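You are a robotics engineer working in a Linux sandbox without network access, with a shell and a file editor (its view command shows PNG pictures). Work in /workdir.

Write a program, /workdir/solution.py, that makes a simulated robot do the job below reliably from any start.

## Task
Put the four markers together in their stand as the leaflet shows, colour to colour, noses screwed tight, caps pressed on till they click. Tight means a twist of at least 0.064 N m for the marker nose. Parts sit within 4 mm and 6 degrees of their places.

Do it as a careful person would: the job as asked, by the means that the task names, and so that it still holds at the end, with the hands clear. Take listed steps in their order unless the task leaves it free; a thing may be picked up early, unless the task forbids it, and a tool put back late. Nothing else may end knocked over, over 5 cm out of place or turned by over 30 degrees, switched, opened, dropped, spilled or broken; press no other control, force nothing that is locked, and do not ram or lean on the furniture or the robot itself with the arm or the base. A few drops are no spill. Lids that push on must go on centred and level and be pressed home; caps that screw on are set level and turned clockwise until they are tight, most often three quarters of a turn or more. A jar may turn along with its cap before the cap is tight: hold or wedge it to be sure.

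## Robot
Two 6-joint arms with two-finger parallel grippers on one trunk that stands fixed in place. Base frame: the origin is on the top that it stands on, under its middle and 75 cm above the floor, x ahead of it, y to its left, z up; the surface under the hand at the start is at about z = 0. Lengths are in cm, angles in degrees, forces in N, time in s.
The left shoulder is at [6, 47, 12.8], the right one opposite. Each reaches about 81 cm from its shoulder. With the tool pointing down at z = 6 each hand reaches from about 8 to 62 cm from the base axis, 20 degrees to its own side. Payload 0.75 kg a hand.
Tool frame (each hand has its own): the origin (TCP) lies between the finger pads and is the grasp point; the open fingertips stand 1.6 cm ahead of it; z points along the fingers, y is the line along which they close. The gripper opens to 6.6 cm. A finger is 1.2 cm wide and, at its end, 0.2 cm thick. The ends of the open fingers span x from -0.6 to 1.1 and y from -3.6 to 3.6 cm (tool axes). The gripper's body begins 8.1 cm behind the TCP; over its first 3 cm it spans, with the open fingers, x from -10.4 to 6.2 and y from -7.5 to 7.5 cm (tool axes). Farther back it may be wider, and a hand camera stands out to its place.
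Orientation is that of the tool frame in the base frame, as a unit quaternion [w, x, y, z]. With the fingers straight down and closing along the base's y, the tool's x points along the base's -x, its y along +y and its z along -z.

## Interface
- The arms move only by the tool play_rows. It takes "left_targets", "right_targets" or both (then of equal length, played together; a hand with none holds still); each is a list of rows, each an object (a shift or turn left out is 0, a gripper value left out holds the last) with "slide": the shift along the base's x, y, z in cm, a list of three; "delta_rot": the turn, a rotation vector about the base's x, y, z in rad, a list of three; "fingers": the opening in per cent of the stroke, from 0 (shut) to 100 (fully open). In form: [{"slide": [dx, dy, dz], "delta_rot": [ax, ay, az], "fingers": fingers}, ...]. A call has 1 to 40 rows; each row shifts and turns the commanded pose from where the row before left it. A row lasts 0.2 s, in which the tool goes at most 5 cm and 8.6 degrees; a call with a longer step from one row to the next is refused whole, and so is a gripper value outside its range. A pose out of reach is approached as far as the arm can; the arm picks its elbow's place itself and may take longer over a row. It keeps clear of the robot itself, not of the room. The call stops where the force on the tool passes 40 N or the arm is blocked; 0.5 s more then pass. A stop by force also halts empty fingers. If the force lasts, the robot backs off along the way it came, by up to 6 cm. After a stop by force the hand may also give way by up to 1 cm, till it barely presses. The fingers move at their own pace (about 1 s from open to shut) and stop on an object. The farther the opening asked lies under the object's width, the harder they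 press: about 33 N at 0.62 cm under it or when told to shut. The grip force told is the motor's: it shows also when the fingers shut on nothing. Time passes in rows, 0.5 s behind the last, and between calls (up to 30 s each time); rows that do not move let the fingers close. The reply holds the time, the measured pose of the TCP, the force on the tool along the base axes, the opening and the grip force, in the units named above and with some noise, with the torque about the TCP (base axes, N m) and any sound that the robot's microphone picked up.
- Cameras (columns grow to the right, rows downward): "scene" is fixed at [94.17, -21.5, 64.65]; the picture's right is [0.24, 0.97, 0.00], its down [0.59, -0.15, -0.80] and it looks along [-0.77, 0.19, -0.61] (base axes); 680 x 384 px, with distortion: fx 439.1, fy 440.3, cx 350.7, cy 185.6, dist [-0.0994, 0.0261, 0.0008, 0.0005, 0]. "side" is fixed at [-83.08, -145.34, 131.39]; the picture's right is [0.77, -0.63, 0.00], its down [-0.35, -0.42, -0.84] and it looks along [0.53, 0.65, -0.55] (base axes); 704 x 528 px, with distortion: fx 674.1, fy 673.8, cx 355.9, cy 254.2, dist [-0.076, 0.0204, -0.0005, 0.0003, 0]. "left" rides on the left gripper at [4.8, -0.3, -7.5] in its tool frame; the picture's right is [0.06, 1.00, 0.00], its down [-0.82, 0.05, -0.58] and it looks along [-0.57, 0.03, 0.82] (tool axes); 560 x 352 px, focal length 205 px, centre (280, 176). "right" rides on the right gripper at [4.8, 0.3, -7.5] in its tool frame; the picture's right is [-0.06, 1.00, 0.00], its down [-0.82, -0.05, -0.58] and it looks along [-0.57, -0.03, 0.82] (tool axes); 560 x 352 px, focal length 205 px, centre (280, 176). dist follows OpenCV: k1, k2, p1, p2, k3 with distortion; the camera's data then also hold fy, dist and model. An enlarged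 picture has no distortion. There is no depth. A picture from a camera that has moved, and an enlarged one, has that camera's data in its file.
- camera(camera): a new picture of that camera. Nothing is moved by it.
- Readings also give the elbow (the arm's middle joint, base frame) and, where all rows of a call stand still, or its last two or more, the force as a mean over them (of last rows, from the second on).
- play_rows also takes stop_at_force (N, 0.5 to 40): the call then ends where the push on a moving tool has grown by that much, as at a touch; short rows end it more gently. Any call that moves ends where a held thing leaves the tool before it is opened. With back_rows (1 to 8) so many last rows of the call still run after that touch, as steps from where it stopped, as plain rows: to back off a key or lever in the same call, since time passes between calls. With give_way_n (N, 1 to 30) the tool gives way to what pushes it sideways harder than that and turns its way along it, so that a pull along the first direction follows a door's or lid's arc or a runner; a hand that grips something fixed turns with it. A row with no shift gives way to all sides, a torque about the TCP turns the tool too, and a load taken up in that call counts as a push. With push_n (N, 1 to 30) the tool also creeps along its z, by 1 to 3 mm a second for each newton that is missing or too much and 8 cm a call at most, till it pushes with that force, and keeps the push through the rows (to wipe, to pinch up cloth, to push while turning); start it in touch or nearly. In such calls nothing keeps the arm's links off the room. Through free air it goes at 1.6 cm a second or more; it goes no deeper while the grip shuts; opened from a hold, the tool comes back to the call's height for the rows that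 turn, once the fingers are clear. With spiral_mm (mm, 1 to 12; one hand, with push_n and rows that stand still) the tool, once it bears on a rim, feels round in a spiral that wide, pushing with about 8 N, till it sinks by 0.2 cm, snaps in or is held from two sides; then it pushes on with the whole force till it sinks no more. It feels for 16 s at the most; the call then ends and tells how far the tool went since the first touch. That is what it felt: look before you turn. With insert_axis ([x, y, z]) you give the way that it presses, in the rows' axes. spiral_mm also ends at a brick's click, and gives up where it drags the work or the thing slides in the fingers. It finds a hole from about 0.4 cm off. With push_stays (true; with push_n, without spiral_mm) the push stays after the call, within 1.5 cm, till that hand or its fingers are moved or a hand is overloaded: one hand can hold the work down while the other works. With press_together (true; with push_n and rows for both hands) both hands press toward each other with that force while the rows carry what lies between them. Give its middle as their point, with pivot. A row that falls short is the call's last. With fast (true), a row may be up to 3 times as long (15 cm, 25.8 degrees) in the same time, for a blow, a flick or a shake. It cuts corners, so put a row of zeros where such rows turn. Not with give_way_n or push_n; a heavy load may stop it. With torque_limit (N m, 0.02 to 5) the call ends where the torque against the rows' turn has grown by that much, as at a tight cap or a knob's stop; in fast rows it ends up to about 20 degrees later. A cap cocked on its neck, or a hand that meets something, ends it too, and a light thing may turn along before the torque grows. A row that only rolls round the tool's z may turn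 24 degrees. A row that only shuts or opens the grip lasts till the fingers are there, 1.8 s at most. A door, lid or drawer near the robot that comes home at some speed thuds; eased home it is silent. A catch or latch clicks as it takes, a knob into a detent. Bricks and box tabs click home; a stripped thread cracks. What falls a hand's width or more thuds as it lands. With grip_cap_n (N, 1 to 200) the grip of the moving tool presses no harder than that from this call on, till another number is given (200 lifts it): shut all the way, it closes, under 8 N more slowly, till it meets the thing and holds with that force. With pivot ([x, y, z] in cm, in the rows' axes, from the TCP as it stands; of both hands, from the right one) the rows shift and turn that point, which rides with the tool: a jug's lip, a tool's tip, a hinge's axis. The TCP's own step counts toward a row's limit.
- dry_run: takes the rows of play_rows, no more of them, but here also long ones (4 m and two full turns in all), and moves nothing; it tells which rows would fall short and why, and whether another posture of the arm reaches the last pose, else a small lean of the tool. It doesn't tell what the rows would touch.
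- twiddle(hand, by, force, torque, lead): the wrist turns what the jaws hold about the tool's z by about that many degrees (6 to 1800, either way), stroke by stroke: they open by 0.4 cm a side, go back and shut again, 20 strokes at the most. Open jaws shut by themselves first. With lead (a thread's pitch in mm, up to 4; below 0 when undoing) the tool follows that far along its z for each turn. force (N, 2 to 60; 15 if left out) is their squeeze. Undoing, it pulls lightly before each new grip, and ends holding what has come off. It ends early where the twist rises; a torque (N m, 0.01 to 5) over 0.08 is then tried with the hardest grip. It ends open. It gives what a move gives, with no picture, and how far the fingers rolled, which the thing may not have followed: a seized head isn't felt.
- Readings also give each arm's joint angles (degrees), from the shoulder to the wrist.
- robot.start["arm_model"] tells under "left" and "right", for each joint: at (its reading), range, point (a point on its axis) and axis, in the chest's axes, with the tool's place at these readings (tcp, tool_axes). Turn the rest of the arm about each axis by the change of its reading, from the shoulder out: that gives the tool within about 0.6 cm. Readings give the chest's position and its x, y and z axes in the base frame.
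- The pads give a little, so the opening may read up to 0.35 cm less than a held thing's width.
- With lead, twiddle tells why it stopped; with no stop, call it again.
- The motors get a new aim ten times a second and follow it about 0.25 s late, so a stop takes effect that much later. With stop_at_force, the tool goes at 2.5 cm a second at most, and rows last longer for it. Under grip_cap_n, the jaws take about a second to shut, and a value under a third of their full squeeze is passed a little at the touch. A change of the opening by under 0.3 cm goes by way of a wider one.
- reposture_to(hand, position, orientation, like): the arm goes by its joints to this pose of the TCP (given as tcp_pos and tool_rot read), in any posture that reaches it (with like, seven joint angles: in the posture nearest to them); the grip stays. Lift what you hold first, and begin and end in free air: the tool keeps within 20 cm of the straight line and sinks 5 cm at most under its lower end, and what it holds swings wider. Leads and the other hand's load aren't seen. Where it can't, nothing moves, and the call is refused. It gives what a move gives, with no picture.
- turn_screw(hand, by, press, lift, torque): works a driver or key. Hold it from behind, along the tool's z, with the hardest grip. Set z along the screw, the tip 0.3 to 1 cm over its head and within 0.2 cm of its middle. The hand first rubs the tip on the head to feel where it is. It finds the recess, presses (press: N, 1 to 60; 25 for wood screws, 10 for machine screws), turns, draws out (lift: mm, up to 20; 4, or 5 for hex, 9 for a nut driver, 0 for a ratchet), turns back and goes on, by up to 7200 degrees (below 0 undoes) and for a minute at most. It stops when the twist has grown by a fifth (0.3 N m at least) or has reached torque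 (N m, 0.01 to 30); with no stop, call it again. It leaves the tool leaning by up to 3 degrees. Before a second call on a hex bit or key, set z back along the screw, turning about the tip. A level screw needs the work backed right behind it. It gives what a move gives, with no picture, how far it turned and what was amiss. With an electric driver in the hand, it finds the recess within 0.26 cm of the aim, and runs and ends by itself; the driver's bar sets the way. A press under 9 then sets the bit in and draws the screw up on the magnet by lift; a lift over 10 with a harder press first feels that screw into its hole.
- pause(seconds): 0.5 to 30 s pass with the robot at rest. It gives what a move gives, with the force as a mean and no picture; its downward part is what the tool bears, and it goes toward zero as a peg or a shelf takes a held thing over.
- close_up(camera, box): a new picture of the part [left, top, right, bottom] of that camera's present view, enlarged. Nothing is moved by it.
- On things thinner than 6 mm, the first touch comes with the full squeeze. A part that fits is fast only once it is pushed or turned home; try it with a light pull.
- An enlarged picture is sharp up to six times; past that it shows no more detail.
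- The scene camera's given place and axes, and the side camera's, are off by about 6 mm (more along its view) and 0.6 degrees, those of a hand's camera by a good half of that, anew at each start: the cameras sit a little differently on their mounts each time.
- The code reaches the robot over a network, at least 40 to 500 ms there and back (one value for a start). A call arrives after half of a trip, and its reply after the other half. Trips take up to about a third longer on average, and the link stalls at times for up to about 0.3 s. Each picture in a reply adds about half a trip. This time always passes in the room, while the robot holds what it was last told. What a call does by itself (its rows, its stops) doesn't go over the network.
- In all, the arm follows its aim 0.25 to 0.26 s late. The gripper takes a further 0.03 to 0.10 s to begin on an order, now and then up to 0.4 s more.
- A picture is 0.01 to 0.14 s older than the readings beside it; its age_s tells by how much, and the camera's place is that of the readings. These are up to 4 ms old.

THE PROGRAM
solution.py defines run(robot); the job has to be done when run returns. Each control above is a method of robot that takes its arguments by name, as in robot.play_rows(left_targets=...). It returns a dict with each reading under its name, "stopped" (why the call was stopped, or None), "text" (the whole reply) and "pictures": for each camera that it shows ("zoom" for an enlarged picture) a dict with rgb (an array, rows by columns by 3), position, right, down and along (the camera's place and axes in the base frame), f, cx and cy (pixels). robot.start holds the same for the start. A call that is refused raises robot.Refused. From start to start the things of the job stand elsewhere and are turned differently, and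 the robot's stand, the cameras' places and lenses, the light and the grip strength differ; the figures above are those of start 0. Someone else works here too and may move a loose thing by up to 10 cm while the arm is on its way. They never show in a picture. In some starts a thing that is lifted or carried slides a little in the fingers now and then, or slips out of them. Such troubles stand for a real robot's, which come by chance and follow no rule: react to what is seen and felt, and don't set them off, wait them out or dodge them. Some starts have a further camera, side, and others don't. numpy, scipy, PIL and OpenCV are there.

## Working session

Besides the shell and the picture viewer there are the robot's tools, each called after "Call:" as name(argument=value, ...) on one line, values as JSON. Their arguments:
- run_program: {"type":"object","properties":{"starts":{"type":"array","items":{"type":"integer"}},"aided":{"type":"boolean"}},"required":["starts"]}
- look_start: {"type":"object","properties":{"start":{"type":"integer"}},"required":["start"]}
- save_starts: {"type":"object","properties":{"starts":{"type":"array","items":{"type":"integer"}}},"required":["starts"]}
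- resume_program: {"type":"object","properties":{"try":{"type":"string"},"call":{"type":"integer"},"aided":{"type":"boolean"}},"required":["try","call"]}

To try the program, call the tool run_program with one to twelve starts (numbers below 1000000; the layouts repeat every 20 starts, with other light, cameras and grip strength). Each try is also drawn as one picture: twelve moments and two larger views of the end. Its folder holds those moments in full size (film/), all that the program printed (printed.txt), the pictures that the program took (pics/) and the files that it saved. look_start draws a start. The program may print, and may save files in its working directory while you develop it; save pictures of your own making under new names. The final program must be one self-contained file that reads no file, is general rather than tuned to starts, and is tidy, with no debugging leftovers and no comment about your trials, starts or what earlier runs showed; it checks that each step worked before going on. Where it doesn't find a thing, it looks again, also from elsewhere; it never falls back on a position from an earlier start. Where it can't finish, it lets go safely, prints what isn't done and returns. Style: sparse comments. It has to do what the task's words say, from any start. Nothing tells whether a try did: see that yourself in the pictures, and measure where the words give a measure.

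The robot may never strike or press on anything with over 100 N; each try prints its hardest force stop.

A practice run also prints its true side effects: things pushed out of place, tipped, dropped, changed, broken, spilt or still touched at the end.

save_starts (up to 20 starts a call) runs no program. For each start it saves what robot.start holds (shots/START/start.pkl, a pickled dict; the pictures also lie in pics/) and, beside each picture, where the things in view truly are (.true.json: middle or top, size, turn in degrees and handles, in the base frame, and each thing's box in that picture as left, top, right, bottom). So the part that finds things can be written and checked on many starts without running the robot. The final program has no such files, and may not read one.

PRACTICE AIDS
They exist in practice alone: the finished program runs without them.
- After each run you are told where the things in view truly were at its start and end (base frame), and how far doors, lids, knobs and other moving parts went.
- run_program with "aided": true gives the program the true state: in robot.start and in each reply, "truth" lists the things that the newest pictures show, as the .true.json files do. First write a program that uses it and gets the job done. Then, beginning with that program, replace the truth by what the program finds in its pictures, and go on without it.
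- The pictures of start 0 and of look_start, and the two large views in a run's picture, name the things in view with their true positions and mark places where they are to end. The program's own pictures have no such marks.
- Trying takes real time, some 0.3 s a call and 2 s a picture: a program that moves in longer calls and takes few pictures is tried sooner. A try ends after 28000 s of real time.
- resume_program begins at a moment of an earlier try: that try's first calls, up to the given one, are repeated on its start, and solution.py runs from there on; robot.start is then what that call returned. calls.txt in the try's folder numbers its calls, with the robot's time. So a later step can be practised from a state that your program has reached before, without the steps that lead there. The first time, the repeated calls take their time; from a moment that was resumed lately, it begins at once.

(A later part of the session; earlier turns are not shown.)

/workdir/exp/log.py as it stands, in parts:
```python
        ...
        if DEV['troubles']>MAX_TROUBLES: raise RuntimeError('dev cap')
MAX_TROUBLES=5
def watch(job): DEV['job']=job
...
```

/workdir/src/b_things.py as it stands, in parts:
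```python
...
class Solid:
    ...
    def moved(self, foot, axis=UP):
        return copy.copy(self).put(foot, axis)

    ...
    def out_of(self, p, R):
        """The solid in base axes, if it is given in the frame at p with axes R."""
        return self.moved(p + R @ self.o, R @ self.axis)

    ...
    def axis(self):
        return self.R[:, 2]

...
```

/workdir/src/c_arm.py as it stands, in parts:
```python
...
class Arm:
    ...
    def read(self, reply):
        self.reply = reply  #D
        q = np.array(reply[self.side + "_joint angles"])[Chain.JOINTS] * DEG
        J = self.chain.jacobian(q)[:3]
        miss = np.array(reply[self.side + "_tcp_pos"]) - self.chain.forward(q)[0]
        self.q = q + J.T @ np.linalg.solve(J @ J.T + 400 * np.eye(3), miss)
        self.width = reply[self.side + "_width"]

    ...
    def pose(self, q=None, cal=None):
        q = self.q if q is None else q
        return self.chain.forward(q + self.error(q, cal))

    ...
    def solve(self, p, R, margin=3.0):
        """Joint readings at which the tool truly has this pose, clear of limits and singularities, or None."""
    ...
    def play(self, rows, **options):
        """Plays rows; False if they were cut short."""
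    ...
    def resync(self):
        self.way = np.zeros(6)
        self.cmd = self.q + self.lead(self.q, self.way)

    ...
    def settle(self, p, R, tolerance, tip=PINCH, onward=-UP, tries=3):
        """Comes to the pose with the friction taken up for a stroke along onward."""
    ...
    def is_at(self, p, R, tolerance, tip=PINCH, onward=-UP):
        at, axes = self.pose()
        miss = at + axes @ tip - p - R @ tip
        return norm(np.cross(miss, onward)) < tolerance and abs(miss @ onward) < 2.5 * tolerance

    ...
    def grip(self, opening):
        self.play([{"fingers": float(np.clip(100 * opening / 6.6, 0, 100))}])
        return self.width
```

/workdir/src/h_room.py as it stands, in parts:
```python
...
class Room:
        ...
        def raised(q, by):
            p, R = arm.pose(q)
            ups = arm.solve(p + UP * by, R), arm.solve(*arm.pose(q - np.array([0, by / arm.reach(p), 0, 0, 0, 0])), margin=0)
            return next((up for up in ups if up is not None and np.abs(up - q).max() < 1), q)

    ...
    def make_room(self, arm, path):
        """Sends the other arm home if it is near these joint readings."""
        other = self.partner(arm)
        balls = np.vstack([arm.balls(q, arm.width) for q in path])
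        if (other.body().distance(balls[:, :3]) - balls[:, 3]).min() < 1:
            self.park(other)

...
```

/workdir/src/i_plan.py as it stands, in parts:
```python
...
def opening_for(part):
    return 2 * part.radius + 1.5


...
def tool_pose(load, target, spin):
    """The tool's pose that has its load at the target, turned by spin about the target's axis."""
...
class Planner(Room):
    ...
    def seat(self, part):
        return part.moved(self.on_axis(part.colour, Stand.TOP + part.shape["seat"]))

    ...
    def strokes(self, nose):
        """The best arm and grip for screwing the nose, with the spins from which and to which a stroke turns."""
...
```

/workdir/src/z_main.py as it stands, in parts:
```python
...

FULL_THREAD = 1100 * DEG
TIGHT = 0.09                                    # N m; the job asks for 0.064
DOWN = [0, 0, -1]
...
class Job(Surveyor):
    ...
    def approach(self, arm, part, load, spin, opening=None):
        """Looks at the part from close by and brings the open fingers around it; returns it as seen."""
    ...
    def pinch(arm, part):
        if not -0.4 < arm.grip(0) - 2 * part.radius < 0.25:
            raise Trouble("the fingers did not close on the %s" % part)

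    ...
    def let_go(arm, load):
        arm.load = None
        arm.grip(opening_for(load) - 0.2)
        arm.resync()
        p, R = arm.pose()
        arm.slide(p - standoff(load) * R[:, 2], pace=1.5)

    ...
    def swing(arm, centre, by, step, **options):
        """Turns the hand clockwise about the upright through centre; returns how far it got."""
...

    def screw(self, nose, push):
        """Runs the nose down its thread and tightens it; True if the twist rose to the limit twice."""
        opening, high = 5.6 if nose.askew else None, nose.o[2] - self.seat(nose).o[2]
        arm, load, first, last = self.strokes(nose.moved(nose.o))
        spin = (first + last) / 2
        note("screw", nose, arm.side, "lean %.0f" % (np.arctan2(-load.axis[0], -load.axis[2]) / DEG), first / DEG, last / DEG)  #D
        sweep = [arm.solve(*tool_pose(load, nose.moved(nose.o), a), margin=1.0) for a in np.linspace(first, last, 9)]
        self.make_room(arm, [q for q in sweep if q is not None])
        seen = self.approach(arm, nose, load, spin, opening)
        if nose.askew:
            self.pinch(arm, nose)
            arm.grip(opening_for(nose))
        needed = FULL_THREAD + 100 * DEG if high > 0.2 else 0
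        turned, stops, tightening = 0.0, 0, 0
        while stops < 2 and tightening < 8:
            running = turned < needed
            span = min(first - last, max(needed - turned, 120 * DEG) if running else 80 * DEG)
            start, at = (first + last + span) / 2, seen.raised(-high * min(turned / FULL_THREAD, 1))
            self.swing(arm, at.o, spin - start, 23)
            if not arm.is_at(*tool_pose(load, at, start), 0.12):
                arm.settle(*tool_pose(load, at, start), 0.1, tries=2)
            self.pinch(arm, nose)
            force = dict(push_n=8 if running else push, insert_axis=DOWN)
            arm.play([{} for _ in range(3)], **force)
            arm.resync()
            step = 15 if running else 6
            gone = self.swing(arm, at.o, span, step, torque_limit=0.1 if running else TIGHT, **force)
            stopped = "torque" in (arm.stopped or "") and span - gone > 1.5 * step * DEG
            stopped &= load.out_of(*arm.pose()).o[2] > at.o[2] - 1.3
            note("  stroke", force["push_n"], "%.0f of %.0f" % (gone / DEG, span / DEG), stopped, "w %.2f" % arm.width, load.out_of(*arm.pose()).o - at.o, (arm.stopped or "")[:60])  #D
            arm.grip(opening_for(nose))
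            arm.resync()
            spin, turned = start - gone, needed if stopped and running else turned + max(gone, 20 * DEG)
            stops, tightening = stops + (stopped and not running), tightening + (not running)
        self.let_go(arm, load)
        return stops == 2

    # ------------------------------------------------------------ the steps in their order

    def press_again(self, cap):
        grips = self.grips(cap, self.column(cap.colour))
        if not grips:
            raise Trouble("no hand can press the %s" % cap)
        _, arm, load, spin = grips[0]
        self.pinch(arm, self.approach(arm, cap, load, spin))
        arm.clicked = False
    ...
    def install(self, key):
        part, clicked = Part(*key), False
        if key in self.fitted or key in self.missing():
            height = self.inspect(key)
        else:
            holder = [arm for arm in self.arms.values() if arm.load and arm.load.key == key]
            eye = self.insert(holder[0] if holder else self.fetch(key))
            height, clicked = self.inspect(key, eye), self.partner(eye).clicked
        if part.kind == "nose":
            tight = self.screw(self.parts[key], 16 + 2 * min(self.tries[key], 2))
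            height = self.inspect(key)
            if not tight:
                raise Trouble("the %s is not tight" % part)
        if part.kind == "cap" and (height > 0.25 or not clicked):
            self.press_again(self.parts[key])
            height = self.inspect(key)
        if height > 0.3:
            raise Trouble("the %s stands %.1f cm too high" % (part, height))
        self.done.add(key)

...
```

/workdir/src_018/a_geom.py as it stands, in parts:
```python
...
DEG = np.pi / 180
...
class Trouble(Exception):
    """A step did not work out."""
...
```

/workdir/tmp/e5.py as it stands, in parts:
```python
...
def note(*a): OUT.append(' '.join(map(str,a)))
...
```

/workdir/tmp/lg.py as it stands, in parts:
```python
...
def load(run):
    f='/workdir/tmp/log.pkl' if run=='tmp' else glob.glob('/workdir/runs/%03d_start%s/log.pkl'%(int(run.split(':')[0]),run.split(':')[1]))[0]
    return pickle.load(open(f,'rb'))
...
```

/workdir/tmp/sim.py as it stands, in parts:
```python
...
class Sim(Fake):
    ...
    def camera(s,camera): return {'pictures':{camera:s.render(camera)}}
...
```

```bash
cd /workdir; ls runs/020_start230/film; cat > tmp/e7.py <<'E'
import pickle,sys,cv2,numpy as np
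st,L=pickle.load(open('runs/020_start230/log.pkl','rb'))
ims=[]
for i in (52,53,54,55):
    e=L[i]; im=cv2.imdecode(e['pic']['rgb'],1)[:,:,::-1]
    ims.append(cv2.resize(im[40:330,170:520],None,fx=1.6,fy=1.6))
    print(i,[ (t['name'],t['centre'],t.get('tilt')) for t in e['truth'] if 'barrel' in t['name'] or 'nose' in t['name']][:12] if i==54 else '')
cv2.imwrite('tmp/m.png',np.vstack([np.hstack(ims[:2]),np.hstack(ims[2:])]))
E
timeout 60 python3 tmp/e7.py
```

```text
00_0s.png
01_36s.png
02_111s.png
03_158s.png
04_218s.png
05_343s.png
06_413s.png
07_531s.png
08_578s.png
09_621s.png
10_680s.png
11_723s.png
52 
53 
54 [('marker barrel', [13.7, -10.0, 1.2], 89), ('marker barrel', [30.3, 24.0, 5.6], 0), ('marker barrel', [47.7, 24.0, 5.6], 0), ('marker barrel', [36.1, 24.0, 5.6], 0), ('marker nose', [7.6, -6.7, 1.3], 89), ('marker nose', [45.1, -18.2, 3.0], 0), ('marker nose', [43.2, 8.7, 3.0], 0), ('marker nose', [48.9, 0.3, 3.0], 0)]
55 
```

View /workdir/tmp/m.png

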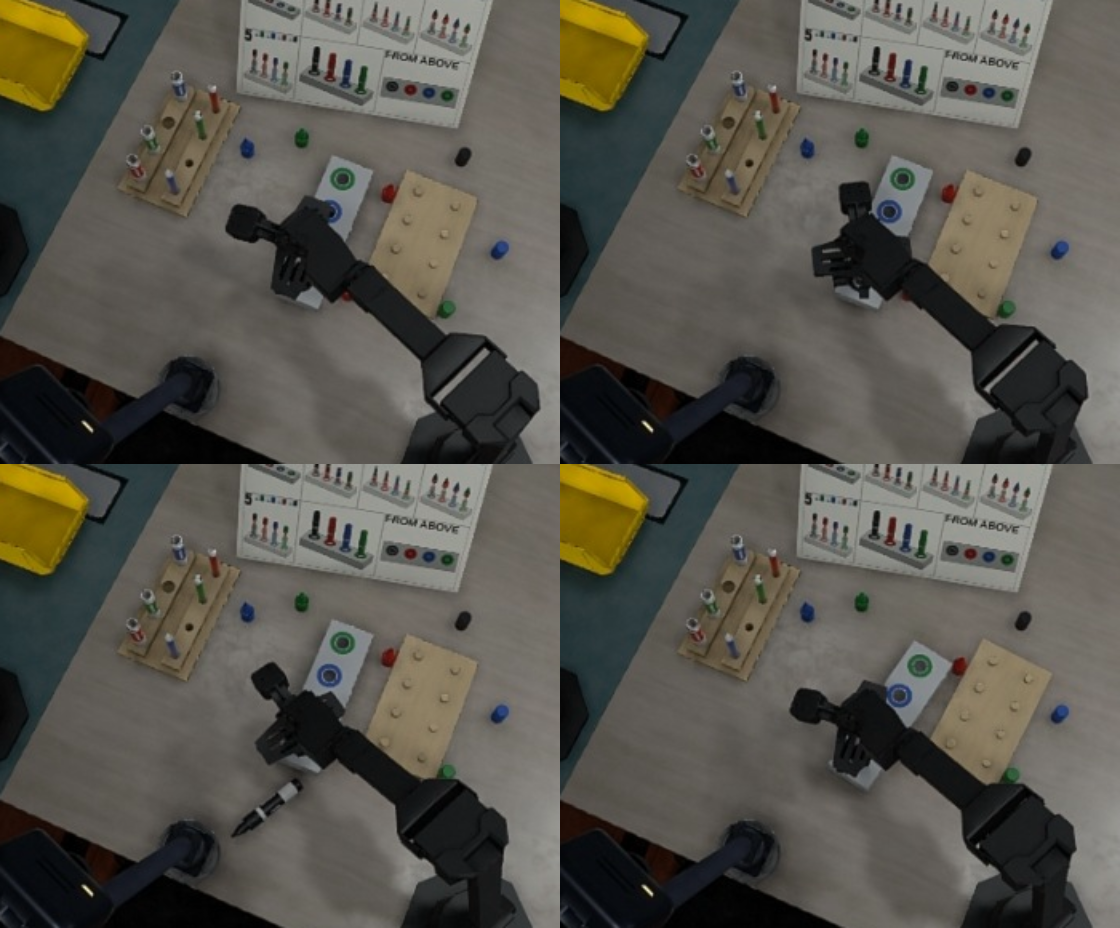

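```bash
cd /workdir; cat runs/020_start230/printed.txt | tail; cat > tmp/e7.py <<'E'
import pickle,sys,cv2,numpy as np
st,L=pickle.load(open('runs/020_start230/log.pkl','rb'))
for i in (50,51,52,53,54,55):
    e=L[i]
    print(i,e['clock'],e['call'],e['arms']['right']['width'],np.degrees(e['arms']['right']['q']).round(1),[ (t['name'][7:],t['centre'],t.get('tilt')) for t in e['truth'] if t['centre'][0]<30 and t['centre'][1]<0 and 'marker' in t['name']])
ims=[]
for i in (52,53,54):
    e=L[i]; im=cv2.imdecode(e['pic']['rgb'],1)[:,:,::-1]
    im=cv2.resize(im[140:280,290:410],None,fx=3.6,fy=3.6,interpolation=cv2.INTER_CUBIC)
    ims.append((255*(im/255.)**0.55).astype(np.uint8))
cv2.imwrite('tmp/m.png',np.hstack(ims))
E
timeout 60 python3 tmp/e7.py; sed -n 255,283p runs/020_start230/calls.txt | tr '\n' ';'
```

```text
not done: red barrel, green barrel, blue barrel, red cartridge, green cartridge, blue cartridge, red nose, green nose, blue nose, red cap, green cap, blue cap, black cap
clock 723 cpu 44 real 837 pics 68
50 457.1 258 4.07 [63.3 10.2 93.7  3.7 73.7 34. ] [('barrel', [23.9, -10.3, 5.5], 4), ('nose', [24.1, -10.7, 12.4], 4)]
51 470.9 266 4.06 [63.  12.5 94.2  3.5 74.9 34. ] [('barrel', [23.8, -10.1, 5.5], 0), ('nose', [23.8, -10.1, 12.4], 0)]
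52 483.8 274 4.03 [ 64.1   9.7  94.3   0.2  72.  -28.7] [('barrel', [23.6, -10.0, 5.5], 3), ('nose', [23.2, -9.8, 12.4], 4)]
53 498.1 282 4.1 [63.6 13.  96.9  4.5 71.9 33.3] [('barrel', [23.7, -10.0, 5.5], 0), ('nose', [23.7, -10.0, 12.4], 0)]
54 516.2 290 0.02 [ 63.5  18.4 102.4   2.7  58.6   5.4] [('barrel', [13.7, -10.0, 1.2], 89), ('nose', [7.6, -6.7, 1.3], 89)]
55 531.3 298 4.0 [ 63.7  16.2 102.1   2.7  60.5 -30.5] [('barrel', [-16.8, -6.7, -27.4], 90), ('nose', [-19.4, -0.3, -27.4], 90)]
255 449.9 s play_rows;256 455.8 s play_rows;257 457.1 s play_rows;258 457.2 s camera;259 458.6 s play_rows;260 460.3 s play_rows;261 462.0 s play_rows;262 463.3 s play_rows;263 464.5 s play_rows;264 469.6 s play_rows;265 470.9 s play_rows;266 471.1 s camera;267 472.2 s play_rows;268 474.1 s play_rows;269 475.8 s play_rows;270 477.1 s play_rows;271 478.8 s play_rows;272 482.5 s play_rows;273 483.8 s play_rows;274 484.0 s camera;275 485.0 s play_rows;276 486.7 s play_rows;277 488.4 s play_rows;278 489.6 s play_rows;279 491.9 s play_rows;280 497.0 s play_rows;281 498.1 s play_rows;282 498.2 s camera;283 499.8 s play_rows;
```

View /workdir/tmp/m.png

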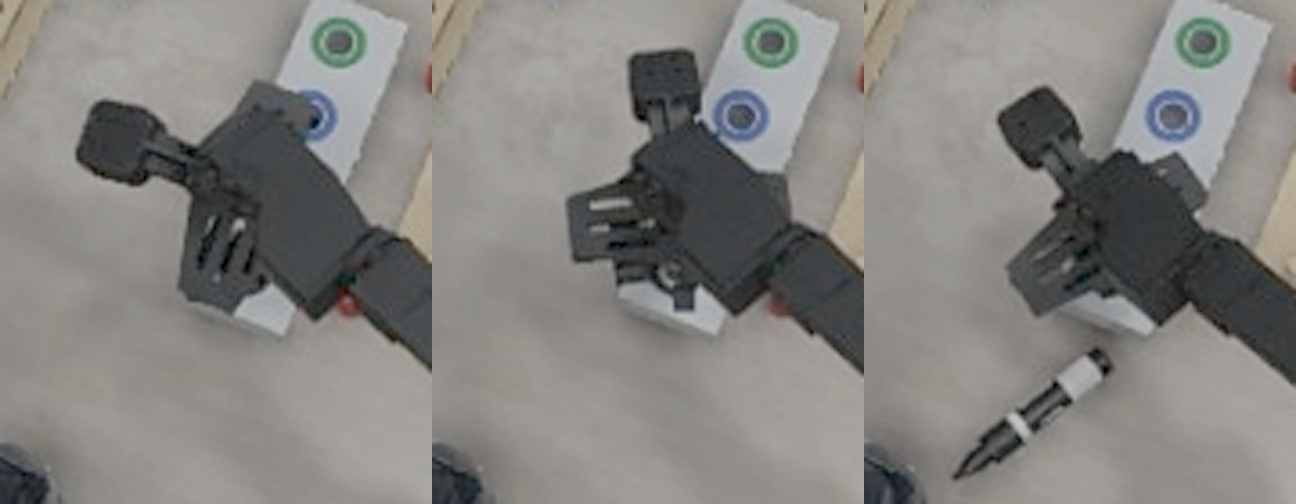

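```bash
cd /workdir; cat > solution.py <<'E'
def run(robot):
    r = robot.camera(camera="scene")
    print(r["clock"], r["right_width"], r["right_tcp_pos"])
    print([(t['name'][7:], t['centre'], t.get('tilt')) for t in r.get('truth') or [] if t['centre'][0] < 35 and t['centre'][1] < 0 and 'marker' in t['name']])
E
```

```text
(no output)
```

Call:
resume_program(try="020_start230", call=286, aided=true)

```text
start 230: the program crashed; ended at 592 s after 1 calls; force stops 0; side effects: none; picture: runs/021_start230/film.png
truly, at the start (base frame, cm): marker stand middle [33.7, -10.5, 1.9], turned 1.0 degrees; marker barrel middle [41.9, 24.0, 5.6], turned -90.0 degrees; ink cartridge middle [36.1, 17.0, 6.1], turned -90.0 degrees; marker barrel middle [30.3, 24.0, 5.6], turned -90.0 degrees; ink cartridge middle [47.7, 17.0, 6.1], turned -90.0 degrees; marker barrel middle [47.7, 24.0, 5.6], turned -90.0 degrees; ink cartridge middle [30.3, 17.0, 6.1], turned -90.0 degrees; marker barrel middle [36.1, 24.0, 5.6], turned -90.0 degrees; ink cartridge middle [41.9, 17.0, 6.1], turned -90.0 degrees; marker nose middle [49.3, 8.4, 3.0], turned 29.0 degrees; nib cap middle [56.9, -28.2, 2.0], turned -177.0 degrees; marker nose middle [45.1, -18.2, 3.0], turned -4.0 degrees; nib cap middle [25.4, -18.3, 2.0], turned 41.0 degrees; marker nose middle [43.2, 8.7, 3.0], turned 142.0 degrees; nib cap middle [42.8, -39.9, 2.0], turned -55.0 degrees; marker nose middle [48.9, 0.3, 3.0], turned 95.0 degrees
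truly, at the end (base frame, cm): marker stand middle [33.7, -10.5, 1.9], turned 1.0 degrees; marker barrel middle [24.4, -9.1, 9.7], turned -79.0 degrees; ink cartridge middle [21.9, 5.6, 0.7], turned -105.0 degrees; marker barrel middle [30.3, 24.0, 5.6], turned -90.0 degrees; ink cartridge middle [47.7, 17.0, 6.1], turned -90.0 degrees; marker barrel middle [47.7, 24.0, 5.6], turned -90.0 degrees; ink cartridge middle [30.3, 17.0, 6.1], turned -90.0 degrees; marker barrel middle [36.1, 24.0, 5.6], turned -90.0 degrees; ink cartridge middle [41.9, 17.0, 6.1], turned -90.0 degrees; marker nose middle [49.3, 8.4, 3.0], turned 29.0 degrees; nib cap middle [56.9, -28.2, 2.0], turned -177.0 degrees; marker nose middle [45.1, -18.2, 3.0], turned -4.0 degrees; nib cap middle [25.4, -18.3, 2.0], turned 41.0 degrees; marker nose middle [43.2, 8.7, 3.0], turned 142.0 degrees; nib cap middle [42.8, -39.9, 2.0], turned -55.0 degrees; marker nose middle [48.9, 0.3, 3.0], turned 95.0 degrees
Traceback (most recent call last):
  File "solution.py", line 3, in run
    print(r["clock"], r["right_width"], r["right_tcp_pos"])
          ~^^^^^^^^^
KeyError: 'clock'
```

```bash
cd /workdir; for d in runs/018_* runs/019_* runs/020_*; do echo $d; grep -h "stroke\|screw \|inspect .* nose" $d/notes.txt | grep -v REL | awk '{ if ($4=="stroke") printf "%s:%s/%s%s ", $5,$6,$8,($9=="True"?"!":""); else if ($4=="screw") printf "\n  [%s lean %s] ", $5, $9; else {s=$0; sub(/.*nose /,"",s); sub(/\].*/,"]",s); printf "<%s> ", s} }'; echo; done | cut -c1-420
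```

```text
runs/018_start200
<[-0.03  0.    0.6 ]> 
  [green lean 0] 8:300/300 8:300/300 8:299/300 8:300/300 8:120/120 16:13/100! 16:28/100! <[-0.08  0.03 -0.  ]> <[-0.14 -0.03  0.37]> 
  [blue lean 0] 8:299/300 8:299/300 8:293/293 8:120/120 16:99/100 16:100/100 16:100/100 16:50/100! 16:22/100! <[-0.01 -0.01  0.04]> <[0.04 0.04 0.65]> 
  [red lean 0] 8:300/300 8:299/300 8:299/300 8:299/300 8:119/120 16:16/100! 16:38/100! <[ 0.03 -0.01  0.05]> <[0.05 0.07 0.61]> 
  [black lean 0] 8:300/300 8:300/300 8:300/300 8:299/300 8:119/120 16:26/100! 16:65/100! <[-0.03 -0.04  0.02]> 
runs/018_start202
<[-0.01 -0.04  0.63]> 
  [black lean 0] 8:299/300 8:299/300 8:300/300 8:299/300 8:119/120 16:55/100! 16:23/100! <[0.04 0.01 0.02]> <[ 0.05 -0.05  0.67]> 
  [red lean 0] 8:300/300 8:300/300 8:299/300 8:300/300 8:119/120 16:44/100! 16:28/100! <[ 0.04  0.01 -0.07]> <[-0.06 -0.09  0.13]> <[ 0.   -0.02  0.58]> 
  [green lean 0] 8:300/300 8:300/300 8:300/300 8:300/300 8:120/120 16:45/100! 16:19/100! <[-0.02  0.03  0.11]> 
runs/018_start205
<[0.07 0.01 0.65]> 
  [black lean 0] 8:300/300 8:300/300 8:300/300 8:300/300 8:120/120 16:60/100! 16:28/100! <[ 0.06  0.02 -0.05]> <[ 0.04 -0.05  0.7 ]> 
  [red lean 0] 8:299/300 8:300/300 8:300/300 8:299/300 8:120/120 16:20/100! 16:56/100! <[ 0.04 -0.01 -0.12]> <[-0.07 -0.06  0.02]> <[ 0.05 -0.11  0.6 ]> 
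  [green lean 0] 8:300/300 8:299/300 8:300/300 8:299/300 8:120/120 16:18/100! 16:19/100! <[-0.03  0.03 -0.08]> 
runs/018_start207
<[0.01 0.   0.64]> 
  [green lean 0] 8:300/300 8:299/300 8:300/300 8:300/300 8:119/120 18:19/100! 18:19/100! <[-0.07  0.05 -0.01]> <[-0.07  0.04  0.62]> 
  [blue lean 0] 8:300/300 8:299/300 8:300/300 8:299/300 8:119/120 16:30/100! 16:48/100! <[-0.09  0.1  -0.02]> <[0.01 0.05 0.64]> 
  [red lean 12] 8:159/160 8:159/160 8:159/160 8:159/160 8:159/160 8:159/160 8:159/160 8:119/120 16:78/100! 16:70/100! <[-0.06  0.03  0.05]> <[-0.08  0.01  0.22]> 
  [black lean 0] 8:299/300 8:234/234 16:99/100 16:99/100 16:99/100 16:100/100 16:99/100 16:68/100! 16:26/100! <[-0.06 -0.05  0.05]> 
runs/019_start220
<[-0.07 -0.    0.54]> 
  [blue lean 0] 8:299/300 8:299/300 8:299/300 8:299/300 8:119/120 16:27/80! 16:22/80! <[ 0.01 -0.   -0.07]> 
runs/019_start223
<[-0.02  0.02  0.66]> 
  [black lean 0] 
runs/020_start223
<[0.   0.08 0.6 ]> 
  [green lean 0] 8:300/300 8:300/300 8:299/300 8:300/300 8:120/120 16:34/80! 16:6/80! <[ 0.01 -0.02 -0.01]> 
runs/020_start224
<[0.   0.04 0.61]> 
  [green lean 36] 8:119/120 8:119/120 8:119/120 8:119/120 8:120/120 8:119/120 8:119/120 8:119/120 8:119/120 8:119/120 8:119/120 16:45/80! 16:77/80 16:48/80! <[-0.02 -0.02  0.03]> 
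runs/020_start230
<[ 0.03 -0.11  0.62]> 
  [black lean 0] 8:300/300 8:300/300 8:299/300 8:299/300 8:119/120 16:18/80! 16:40/80! <[ 0.01 -0.04 -0.  ]> 
```

```bash
cd /workdir; cat src/h_room.py src/j_survey.py
```

```text
# ---------------------------------------------------------------- moving about the room

class Room:
    def __init__(self, robot):
        self.robot = robot
        self.arms = {side: Arm(robot, side) for side in SIDES}
        self.random = np.random.default_rng(0)
        self.stand = None
        self.parts = {}                         # by kind and colour: every part that is not in a hand
        self.easel = Easel([45, 0], 0, 90)
        self.boards = []
        self.keep_out = []                      # space to stay clear of, beyond the known things

    def partner(self, arm):
        return self.arms[SIDES[arm.side == "left"]]

    def things(self, skip=()):
        every = FIXTURES + self.keep_out + [TABLE_END, self.easel, self.stand] + list(self.parts.values())
        every += [thing for board in self.boards for thing in [board] + board.fittings]
        return [thing for thing in every if thing is not None and thing not in skip]

    @staticmethod
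    def gaps(arm, path, opening, things, load=None):
        """For each of the joint readings and each ball of the arm: its distance to the table and the things."""
        balls = np.array([arm.balls(q, opening, load) for q in path])
        room = balls[..., 2]
        for thing in things:
            room = np.minimum(room, thing.distance(balls[..., :3]))
        return room - balls[..., 3]

    def clearance(self, *where):
        return self.gaps(*where).min(1)

    def route(self, arm, goal, opening, margin):
        """Joint readings to pass on the way to the goal, or None."""
        things = self.things() + [self.partner(arm).body()]
        start = arm.q
        ends = self.clearance(arm, [start, goal], opening, things, arm.load)
        if ends[1] < 0:
            return None
        places = [arm.pose(q)[0] for q in (start, goal)]

        def free(a, b):
            path = np.linspace(a, b, int(np.abs((b - a) * [70, 70, 55, 25, 25, 12]).sum() / 3.5) + 2)
            for some in (path[len(path) // 2:][:1], path[2::5], path):
                at = np.array([arm.chain.forward(q + arm.cal[:6])[0] for q in some]).reshape(-1, 3)
                need = [min(end - 0.2, 0.7 * end) + 0.2 * np.maximum(np.linalg.norm(at - place, axis=1) - 1, 0)
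                        for end, place in zip(ends, places)]
                if len(some) and np.any(self.clearance(arm, some, opening, things, arm.load) < np.minimum(np.min(need, 0), margin)):
                    return False
            return True

        def raised(q, by):
            p, R = arm.pose(q)
            ups = arm.solve(p + UP * by, R), arm.solve(*arm.pose(q - np.array([0, by / arm.reach(p), 0, 0, 0, 0])), margin=0)
            return next((up for up in ups if up is not None and np.abs(up - q).max() < 1), q)

        for up, down in sorted(itertools.product((0, 5, 10, 17), repeat=2), key=sum):
            path = [start] + [raised(start, up)] * (up > 0) + [raised(goal, down)] * (down > 0) + [goal]
            if all(free(a, b) for a, b in zip(path, path[1:])):
                return path[1:]

        # Two trees of free paths grow from the ends until they meet.
        trees = [[[q]] + [[q, up] for up in (raised(q, 5), raised(q, 11)) if free(q, up)] for q in (start, goal)]
        for k in range(150):
            q = start + (goal - start) * np.clip(self.random.uniform(-0.5, 1.5, 6), 0, 1)
            q = q + self.random.normal([0, -8, 0, 0, 0, 0], np.array([12, 12, 15, 12, 15, 5]) * (1 + k / 100)) * DEG
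            if arm.solve(*arm.pose(q)) is None or self.clearance(arm, [q], opening, things, arm.load)[0] < margin:
                continue
            ways = [next((way for way in sorted(tree, key=lambda way: len(way) + norm(way[-1] - q))[:3] if free(way[-1], q)), None)
                    for tree in trees]
            if all(ways):
                return ways[0][1:] + [q] + ways[1][::-1]
            for tree, way in zip(trees, ways):
                tree += [way + [q]] if way else []
        return None

    def move(self, arm, goal, opening=None, margin=2.5):
        """Takes the arm to the joint readings; False if there is no free way."""
        for _ in range(2):
            path = self.route(arm, goal, max(arm.width, opening or 0), margin)
            if path is None or arm.follow([q for via in path for q in (via, via)], fingers=opening):
                return path is not None
            if arm.stopped != "out of reach":
                break
        raise Trouble("the %s arm was stopped: %s" % (arm.side, arm.stopped))

    def go(self, arm, goal, opening=None, ask_way=True):
        """The same, but it sends the other arm home if that is in the way."""
        if goal is None:
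            raise Trouble("the %s arm cannot reach that pose" % arm.side)
        if self.move(arm, goal, opening):
            return
        if ask_way:
            self.park(self.partner(arm), ask_way=False)
            self.go(arm, goal, opening, ask_way=False)
        elif not self.move(arm, goal, opening, margin=1.2):
            raise Trouble("no free way for the %s arm" % arm.side)

    def park(self, arm, ask_way=True):
        s = arm.chain.sign
        self.go(arm, arm.solve([25, -46 * s, 27], attitude(20 * DEG * s, 10 * DEG)), None if arm.load else 6.6, ask_way)

    def make_room(self, arm, path):
        """Sends the other arm home if it is near these joint readings."""
        other = self.partner(arm)
        balls = np.vstack([arm.balls(q, arm.width) for q in path])
        if (other.body().distance(balls[:, :3]) - balls[:, 3]).min() < 1:
            self.park(other)

    def look(self, camera, at=None, span=None):
        """A picture; with at, one enlarged to show about span cm around that point."""
        arm, start = self.arms.get(camera), self.robot.start["pictures"][camera]
        if at is not None:
            C, R = arm.camera_pose(arm.q) if arm else (np.array(start["position"]), camera_axes(start))
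            seen = (at - C) @ R
            size = np.array(start["rgb"].shape[1::-1])
            half = size / 2 * np.clip(start["f"] * span / max(seen[2], 1) / size[1], 1 / 6, 1)
            if half[0] < 0.45 * size[0]:
                middle = np.clip(seen[:2] / max(seen[2], 1) * start["f"] + [start["cx"], start["cy"]], half, size - half)
                reply = self.robot.close_up(camera=camera, box=[int(v) for v in np.r_[middle - half, middle + half]])
                return View(reply["pictures"]["zoom"], self.arms, camera)
        return View(self.robot.camera(camera=camera)["pictures"][camera], self.arms, camera)


# ---------------------------------------------------------------- surveying the table

# Tool poses from which the right hand overlooks the table (x, y, z, heading, lean); the left one mirrors them.
OVERVIEW = np.array([(25, -44, 27, 5, 10), (30, -40, 25, 75, 15), (40, -24, 26, 10, 15), (28, -27, 26, -5, 10),
                     (17, -22, 27, 10, 10), (22, -24, 26, 145, 0)])
UNKNOWN = Box([30, 0, 0], np.eye(3), [20, 45, 12])


class Surveyor(Planner):
    def __init__(self, robot):
        super().__init__(robot)
        self.tables = {}                        # the table's colour in each camera
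        self.backdrop = None

    def tour(self, arm, poses):
        """Pictures from those of the poses that the hand can get to."""
        views = []
        for x, y, z, yaw, lean in poses:
            try:
                self.go(arm, arm.solve([x, y, z], attitude(yaw * DEG, lean * DEG)), 6.6)
            except Trouble:
                continue
            views.append(self.look(arm.side))
        self.park(arm)
        return views

    def overview(self, arm, jitter=0.0):
        poses = OVERVIEW + jitter * self.random.uniform(-1, 1, OVERVIEW.shape) * [8, 10, 0, 60, 10]
        return list(poses * [1, arm.chain.sign, 1, arm.chain.sign, 1])

    def around_stand(self, arm):
        out = arm.radial(self.stand.o)
        for turn, short, z in ((60, 7, 19), (0, 10, 17), (-60, 7, 19)):
            yaw = out + turn * arm.chain.sign * DEG
            p = self.stand.o + level(out) * min(-short, 46 - arm.reach(self.stand.o)) - 2 * level(yaw)
            yield p[0], p[1], z, yaw / DEG, 0

    def glances(self):
        """Pictures in which to look for the stand, the handiest first."""
        yield self.look("scene", np.array([33.0, -4, 0]), 85)
        yield self.look("scene", np.array([25.0, 2, 0]), 45)
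        if "side" in self.robot.start["pictures"]:
            yield self.look("side", np.array([25.0, 2, 0]), 55)
        for arm in self.arms.values():
            yield from self.tour(arm, self.overview(arm))

    def first_survey(self):
        """Finds the stand, calibrates both arms on it, and finds everything else."""
        self.keep_out = [UNKNOWN]
        for arm in self.arms.values():
            self.park(arm)
        for glance in self.glances():
            self.stand = find_stand(glance, FIXTURES)
            if self.stand is None:
                continue
            views = [view for arm in self.arms.values() for view in self.tour(arm, self.overview(arm) + list(self.around_stand(arm)))]
            for spread in (8, 1):
                sightings = [sighting for sighting in (sight_stand(view, self.stand, spread) for view in views) if sighting]
                misses = calibrate(self.arms, self.stand, sightings)
                for view in views:
                    view.update()
            note("calibration", np.round(misses, 1), self.stand.o)  #D
            good = [sighting[0].camera for sighting, miss in zip(sightings, misses) if miss < 6]
            if min(good.count(side) for side in SIDES) >= 3:
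                return self.survey(views)
            for arm in self.arms.values():
                arm.cal = np.zeros(18)
        raise Trouble("the stand was not found")

    def survey(self, views=(), doubted=None):
        """Finds the stand, the furniture and all loose parts anew; looks from elsewhere while something is missing."""
        views = list(views)
        self.keep_out = [UNKNOWN]
        for jitter in (0, 1, 1):
            if jitter or not views:
                views = views[-10:]
                for arm in self.arms.values():
                    views += [] if arm.load else self.tour(arm, self.overview(arm, jitter))
            scene = self.look("scene", np.array([33.0, -4, 0]), 85)
            if views and self.locate_stand(views, scene) and self.take_stock([scene] + views, doubted):
                break
        self.keep_out = []

    def locate_stand(self, views, scene):
        old = self.stand
        guesses = itertools.chain([copy.copy(old)], (find_stand(view, FIXTURES) for view in [scene] + views))
        for guess in filter(None, guesses):
            if guess.R[:, 0] @ old.R[:, 0] < 0:
                guess = Stand(guess.o + 2 * Stand.ASIDE * guess.R[:, 1], heading(-guess.R[:, 0]))
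            self.stand, guess.colours = guess, old.colours
            self.square_up()
            share = refine([(view, None) for view in views], [(guess, ON_TABLE)], (10, 7, 5, 3, 3), self.screens())[0][0]
            note("stand", guess.o, heading(guess.R[:, 0]) / DEG, share)  #D
            self.stand = guess if share > 0.55 else old
            self.square_up()
            if self.stand is guess:
                refine([(scene, stiffness(0.8, 0.8))], [(guess, None)], (6, 4, 3, 2, 2), self.screens())
                return True
        return False

    def screens(self):
        return FIXTURES + [self.parts[key] for key in self.fitted]

    def votes(self, view, skip=()):
        things = [self.easel, self.stand] + FIXTURES + list(self.parts.values())
        return Votes(view, self.tables[view.camera], [thing for thing in things if thing not in skip], self.backdrop)

    def near_votes(self, view):
        """Votes for a part over the stand, in front of whatever else there is."""
        return Votes(view, self.tables[view.camera], [self.stand] + list(self.parts.values()))

    def missing(self):
        held = [arm.load.key for arm in self.arms.values() if arm.load]
        return [key for key in itertools.product(KINDS, COLOURS) if key not in self.parts and key not in held]

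    def confirm(self, votes, parts):
        """Takes those of the missing parts to be where they were last seen, against which the votes do not speak."""
        for part in parts:
            pro, contra = tally(votes, [part])
            if part.key in self.missing() and contra.sum() <= 0.4 * pro.sum():
                self.parts[part.key] = part
                for vote in votes:
                    vote.explain(part.hull(0.3), part.colour)

    def take_stock(self, views, doubted=None):
        """Finds furniture and loose parts in the views; False if a part is missing."""
        screens = self.screens() + [self.stand]
        if not self.tables:
            spots = table_grid(2, 0, (10, -38), (44, 14)).reshape(-1, 3)
            for camera in ("scene",) + SIDES:
                shown = [view.sample(view.project(spots[view.sees(spots, screens)])) for view in views if view.camera == camera]
                self.tables[camera] = np.median(np.vstack(shown), 0)
            self.stand.colours = ring_colours(views, self.tables, self.stand)
        grid, top = mosaic(views, self.tables, Board.TOP, screens)
        self.easel = find_easel(grid, top, views, screens) or self.easel
        boards = find_boards(grid, top)
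        self.boards = boards if len(boards) >= len(self.boards) else self.boards
        self.backdrop = find_backdrop(grid, top)
        before = [self.parts.pop(key) for key in list(self.parts) if key not in self.fitted]
        votes = [self.votes(view) for view in views]
        for rack in (board for board in self.boards if board.rails and any(key[0] in KINDS[:2] for key in self.missing())):
            self.parts.update({part.key: part for part in find_in_rack(votes, rack) if part.key in self.missing()})
        self.confirm(votes, [part for part in before if part.key != doubted])
        for colour in COLOURS:
            kinds = [kind for kind, other in self.missing() if other == colour]
            for part in find_loose(votes, colour, kinds, self.boards) if kinds else []:
                self.parts[part.key] = part
        self.confirm(votes, before)
        note("stock", self.easel.o, [b.middle for b in self.boards], self.missing(), [(str(p), p.middle.round(1).tolist()) for p in self.parts.values() if p not in before and (before or not p.upright)])  #D
        return not self.missing()
```

```bash
cd /workdir; python3 - <<'E'
s=open('src/z_main.py').read()
a=s.index("    def screw(self, nose, push):"); b=s.index("    # ------------------------------------------------------------ the steps in their order")
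new='''    def screw(self, nose, push):
        """Runs the nose down its thread and tightens it; True if the twist rose to the limit twice.

        The push keeps the barrel from turning in its socket until the nose is tight."""
        high = nose.o[2] - self.seat(nose).o[2]
        arm, load, first, last = self.strokes(nose.moved(nose.o))
        spin, turned, stops = (first + last) / 2, 0.0, 0
        note("screw", nose, arm.side, "lean %.0f" % (np.arctan2(-load.axis[0], -load.axis[2]) / DEG), first / DEG, last / DEG)  #D
        sweep = [arm.solve(*tool_pose(load, nose.moved(nose.o), a), margin=1.0) for a in np.linspace(first, last, 9)]
        self.make_room(arm, [q for q in sweep if q is not None])
        seen = self.approach(arm, nose, load, spin, 5.6 if nose.askew else None)
        if nose.askew:
            self.pinch(arm, nose)
            arm.grip(opening_for(nose))

        def stroke(span, step, push, limit):
            nonlocal spin, turned
            span = min(first - last, span)
            start, at = (first + last + span) / 2, seen.raised(-high * min(turned / FULL_THREAD, 1))
            self.swing(arm, at.o, spin - start, 23)
            if not arm.is_at(*tool_pose(load, at, start), 0.12):
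                arm.settle(*tool_pose(load, at, start), 0.1, tries=2)
            self.pinch(arm, nose)
            arm.play([{} for _ in range(3)], push_n=push, insert_axis=DOWN)
            arm.resync()
            gone = self.swing(arm, at.o, span, step, torque_limit=limit, push_n=push, insert_axis=DOWN)
            on_collar = load.out_of(*arm.pose()).o[2] > at.o[2] - 1.3
            stopped = "torque" in (arm.stopped or "") and span - gone > 1.5 * step * DEG and on_collar
            note("  stroke", push, "%.0f of %.0f" % (gone / DEG, span / DEG), stopped, "w %.2f" % arm.width, load.out_of(*arm.pose()).o - at.o, arm.reply[arm.side + "_force"], (arm.stopped or "")[:60])  #D
            arm.grip(opening_for(nose))
            arm.resync()
            spin, turned = start - gone, turned + max(gone, 20 * DEG)
            return stopped

        while high > 0.2 and turned < FULL_THREAD and stops < 2:
            stops += stroke(max(FULL_THREAD + 20 * DEG - turned, 120 * DEG), 15, 8, 0.1)
        stops = 0
        for _ in range(9):
            stops += stroke(80 * DEG, 6, push, TIGHT)
            if stops == 2:
                stroke(70 * DEG, 5, push, 2 * TIGHT)
                stroke(70 * DEG, 5, push, 2 * TIGHT)
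                break
        self.let_go(arm, load)
        return stops == 2

'''
s=s[:a]+new+s[b:]
s=s.replace("FULL_THREAD = 1100 * DEG","FULL_THREAD = 1180 * DEG")
s=s.replace("tight = self.screw(self.parts[key], 16 + 2 * min(self.tries[key], 2))","tight = self.screw(self.parts[key], 16 + min(self.tries[key], 3))")
s=s.replace("        if height > 0.3:\n            raise Trouble(\"the %s stands","        if height > (0.22 if part.kind == \"nose\" else 0.3):\n            raise Trouble(\"the %s stands")
open('src/z_main.py','w').write(s)
E
cat build.sh; ./build.sh; cat tmp/rel.py; timeout 560 python3 tmp/sim.py 100 | tail -5
```

```text
#!/bin/bash
# ./build.sh [extra dev file] | ./build.sh final
cd /workdir
if [ "$1" = final ]; then cat src/[a-z]_*.py | grep -v '#D$' > solution.py
else cat src/[a-z]_*.py $1 exp/log.py > solution.py; fi
python3 -m py_compile solution.py; python3 -m pyflakes solution.py 2>/dev/null | head
from lg import *
for r in sys.argv[1:]:
    start,log=load(r);out={}
    for i,e in enumerate(log):
        T=e['truth'] or []
        for n in T:
            if n['name']=='marker nose' and 12.2<n['centre'][2]<13.5:
                for b in T:
                    if b['name']=='marker barrel' and norm(np.subtract(b['centre'],n['centre'])[:2])<1.5:
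                        st=Stand(*e['stand'][:2]);c=e['stand'][2][int(np.argmin([norm((st.socket(k)-b['centre'])[:2]) for k in range(4)]))]
                        x=(round((b['yaw']-n['yaw'])%360),n['centre'][2],n['tilt'])
                        if not out.get(c) or out[c][-1][1:]!=x: out.setdefault(c,[]).append((i,)+x)
    print(r);[print('  ',c,v) for c,v in out.items()]
   SIM fitted blue cap [-0.08 -0.01  0.  ]
   SIM fitted red cap [-0.06 -0.03  0.  ]
   SIM fitted black cap [-0.03 -0.03  0.  ]
all four markers are assembled
clock 1099 cpu 157 real 141 pics 134
```

```bash
cd /workdir; sed -i 's/^MAX_TROUBLES=5/MAX_TROUBLES=7/' exp/log.py; ./build.sh
```

```text
(no output)
```

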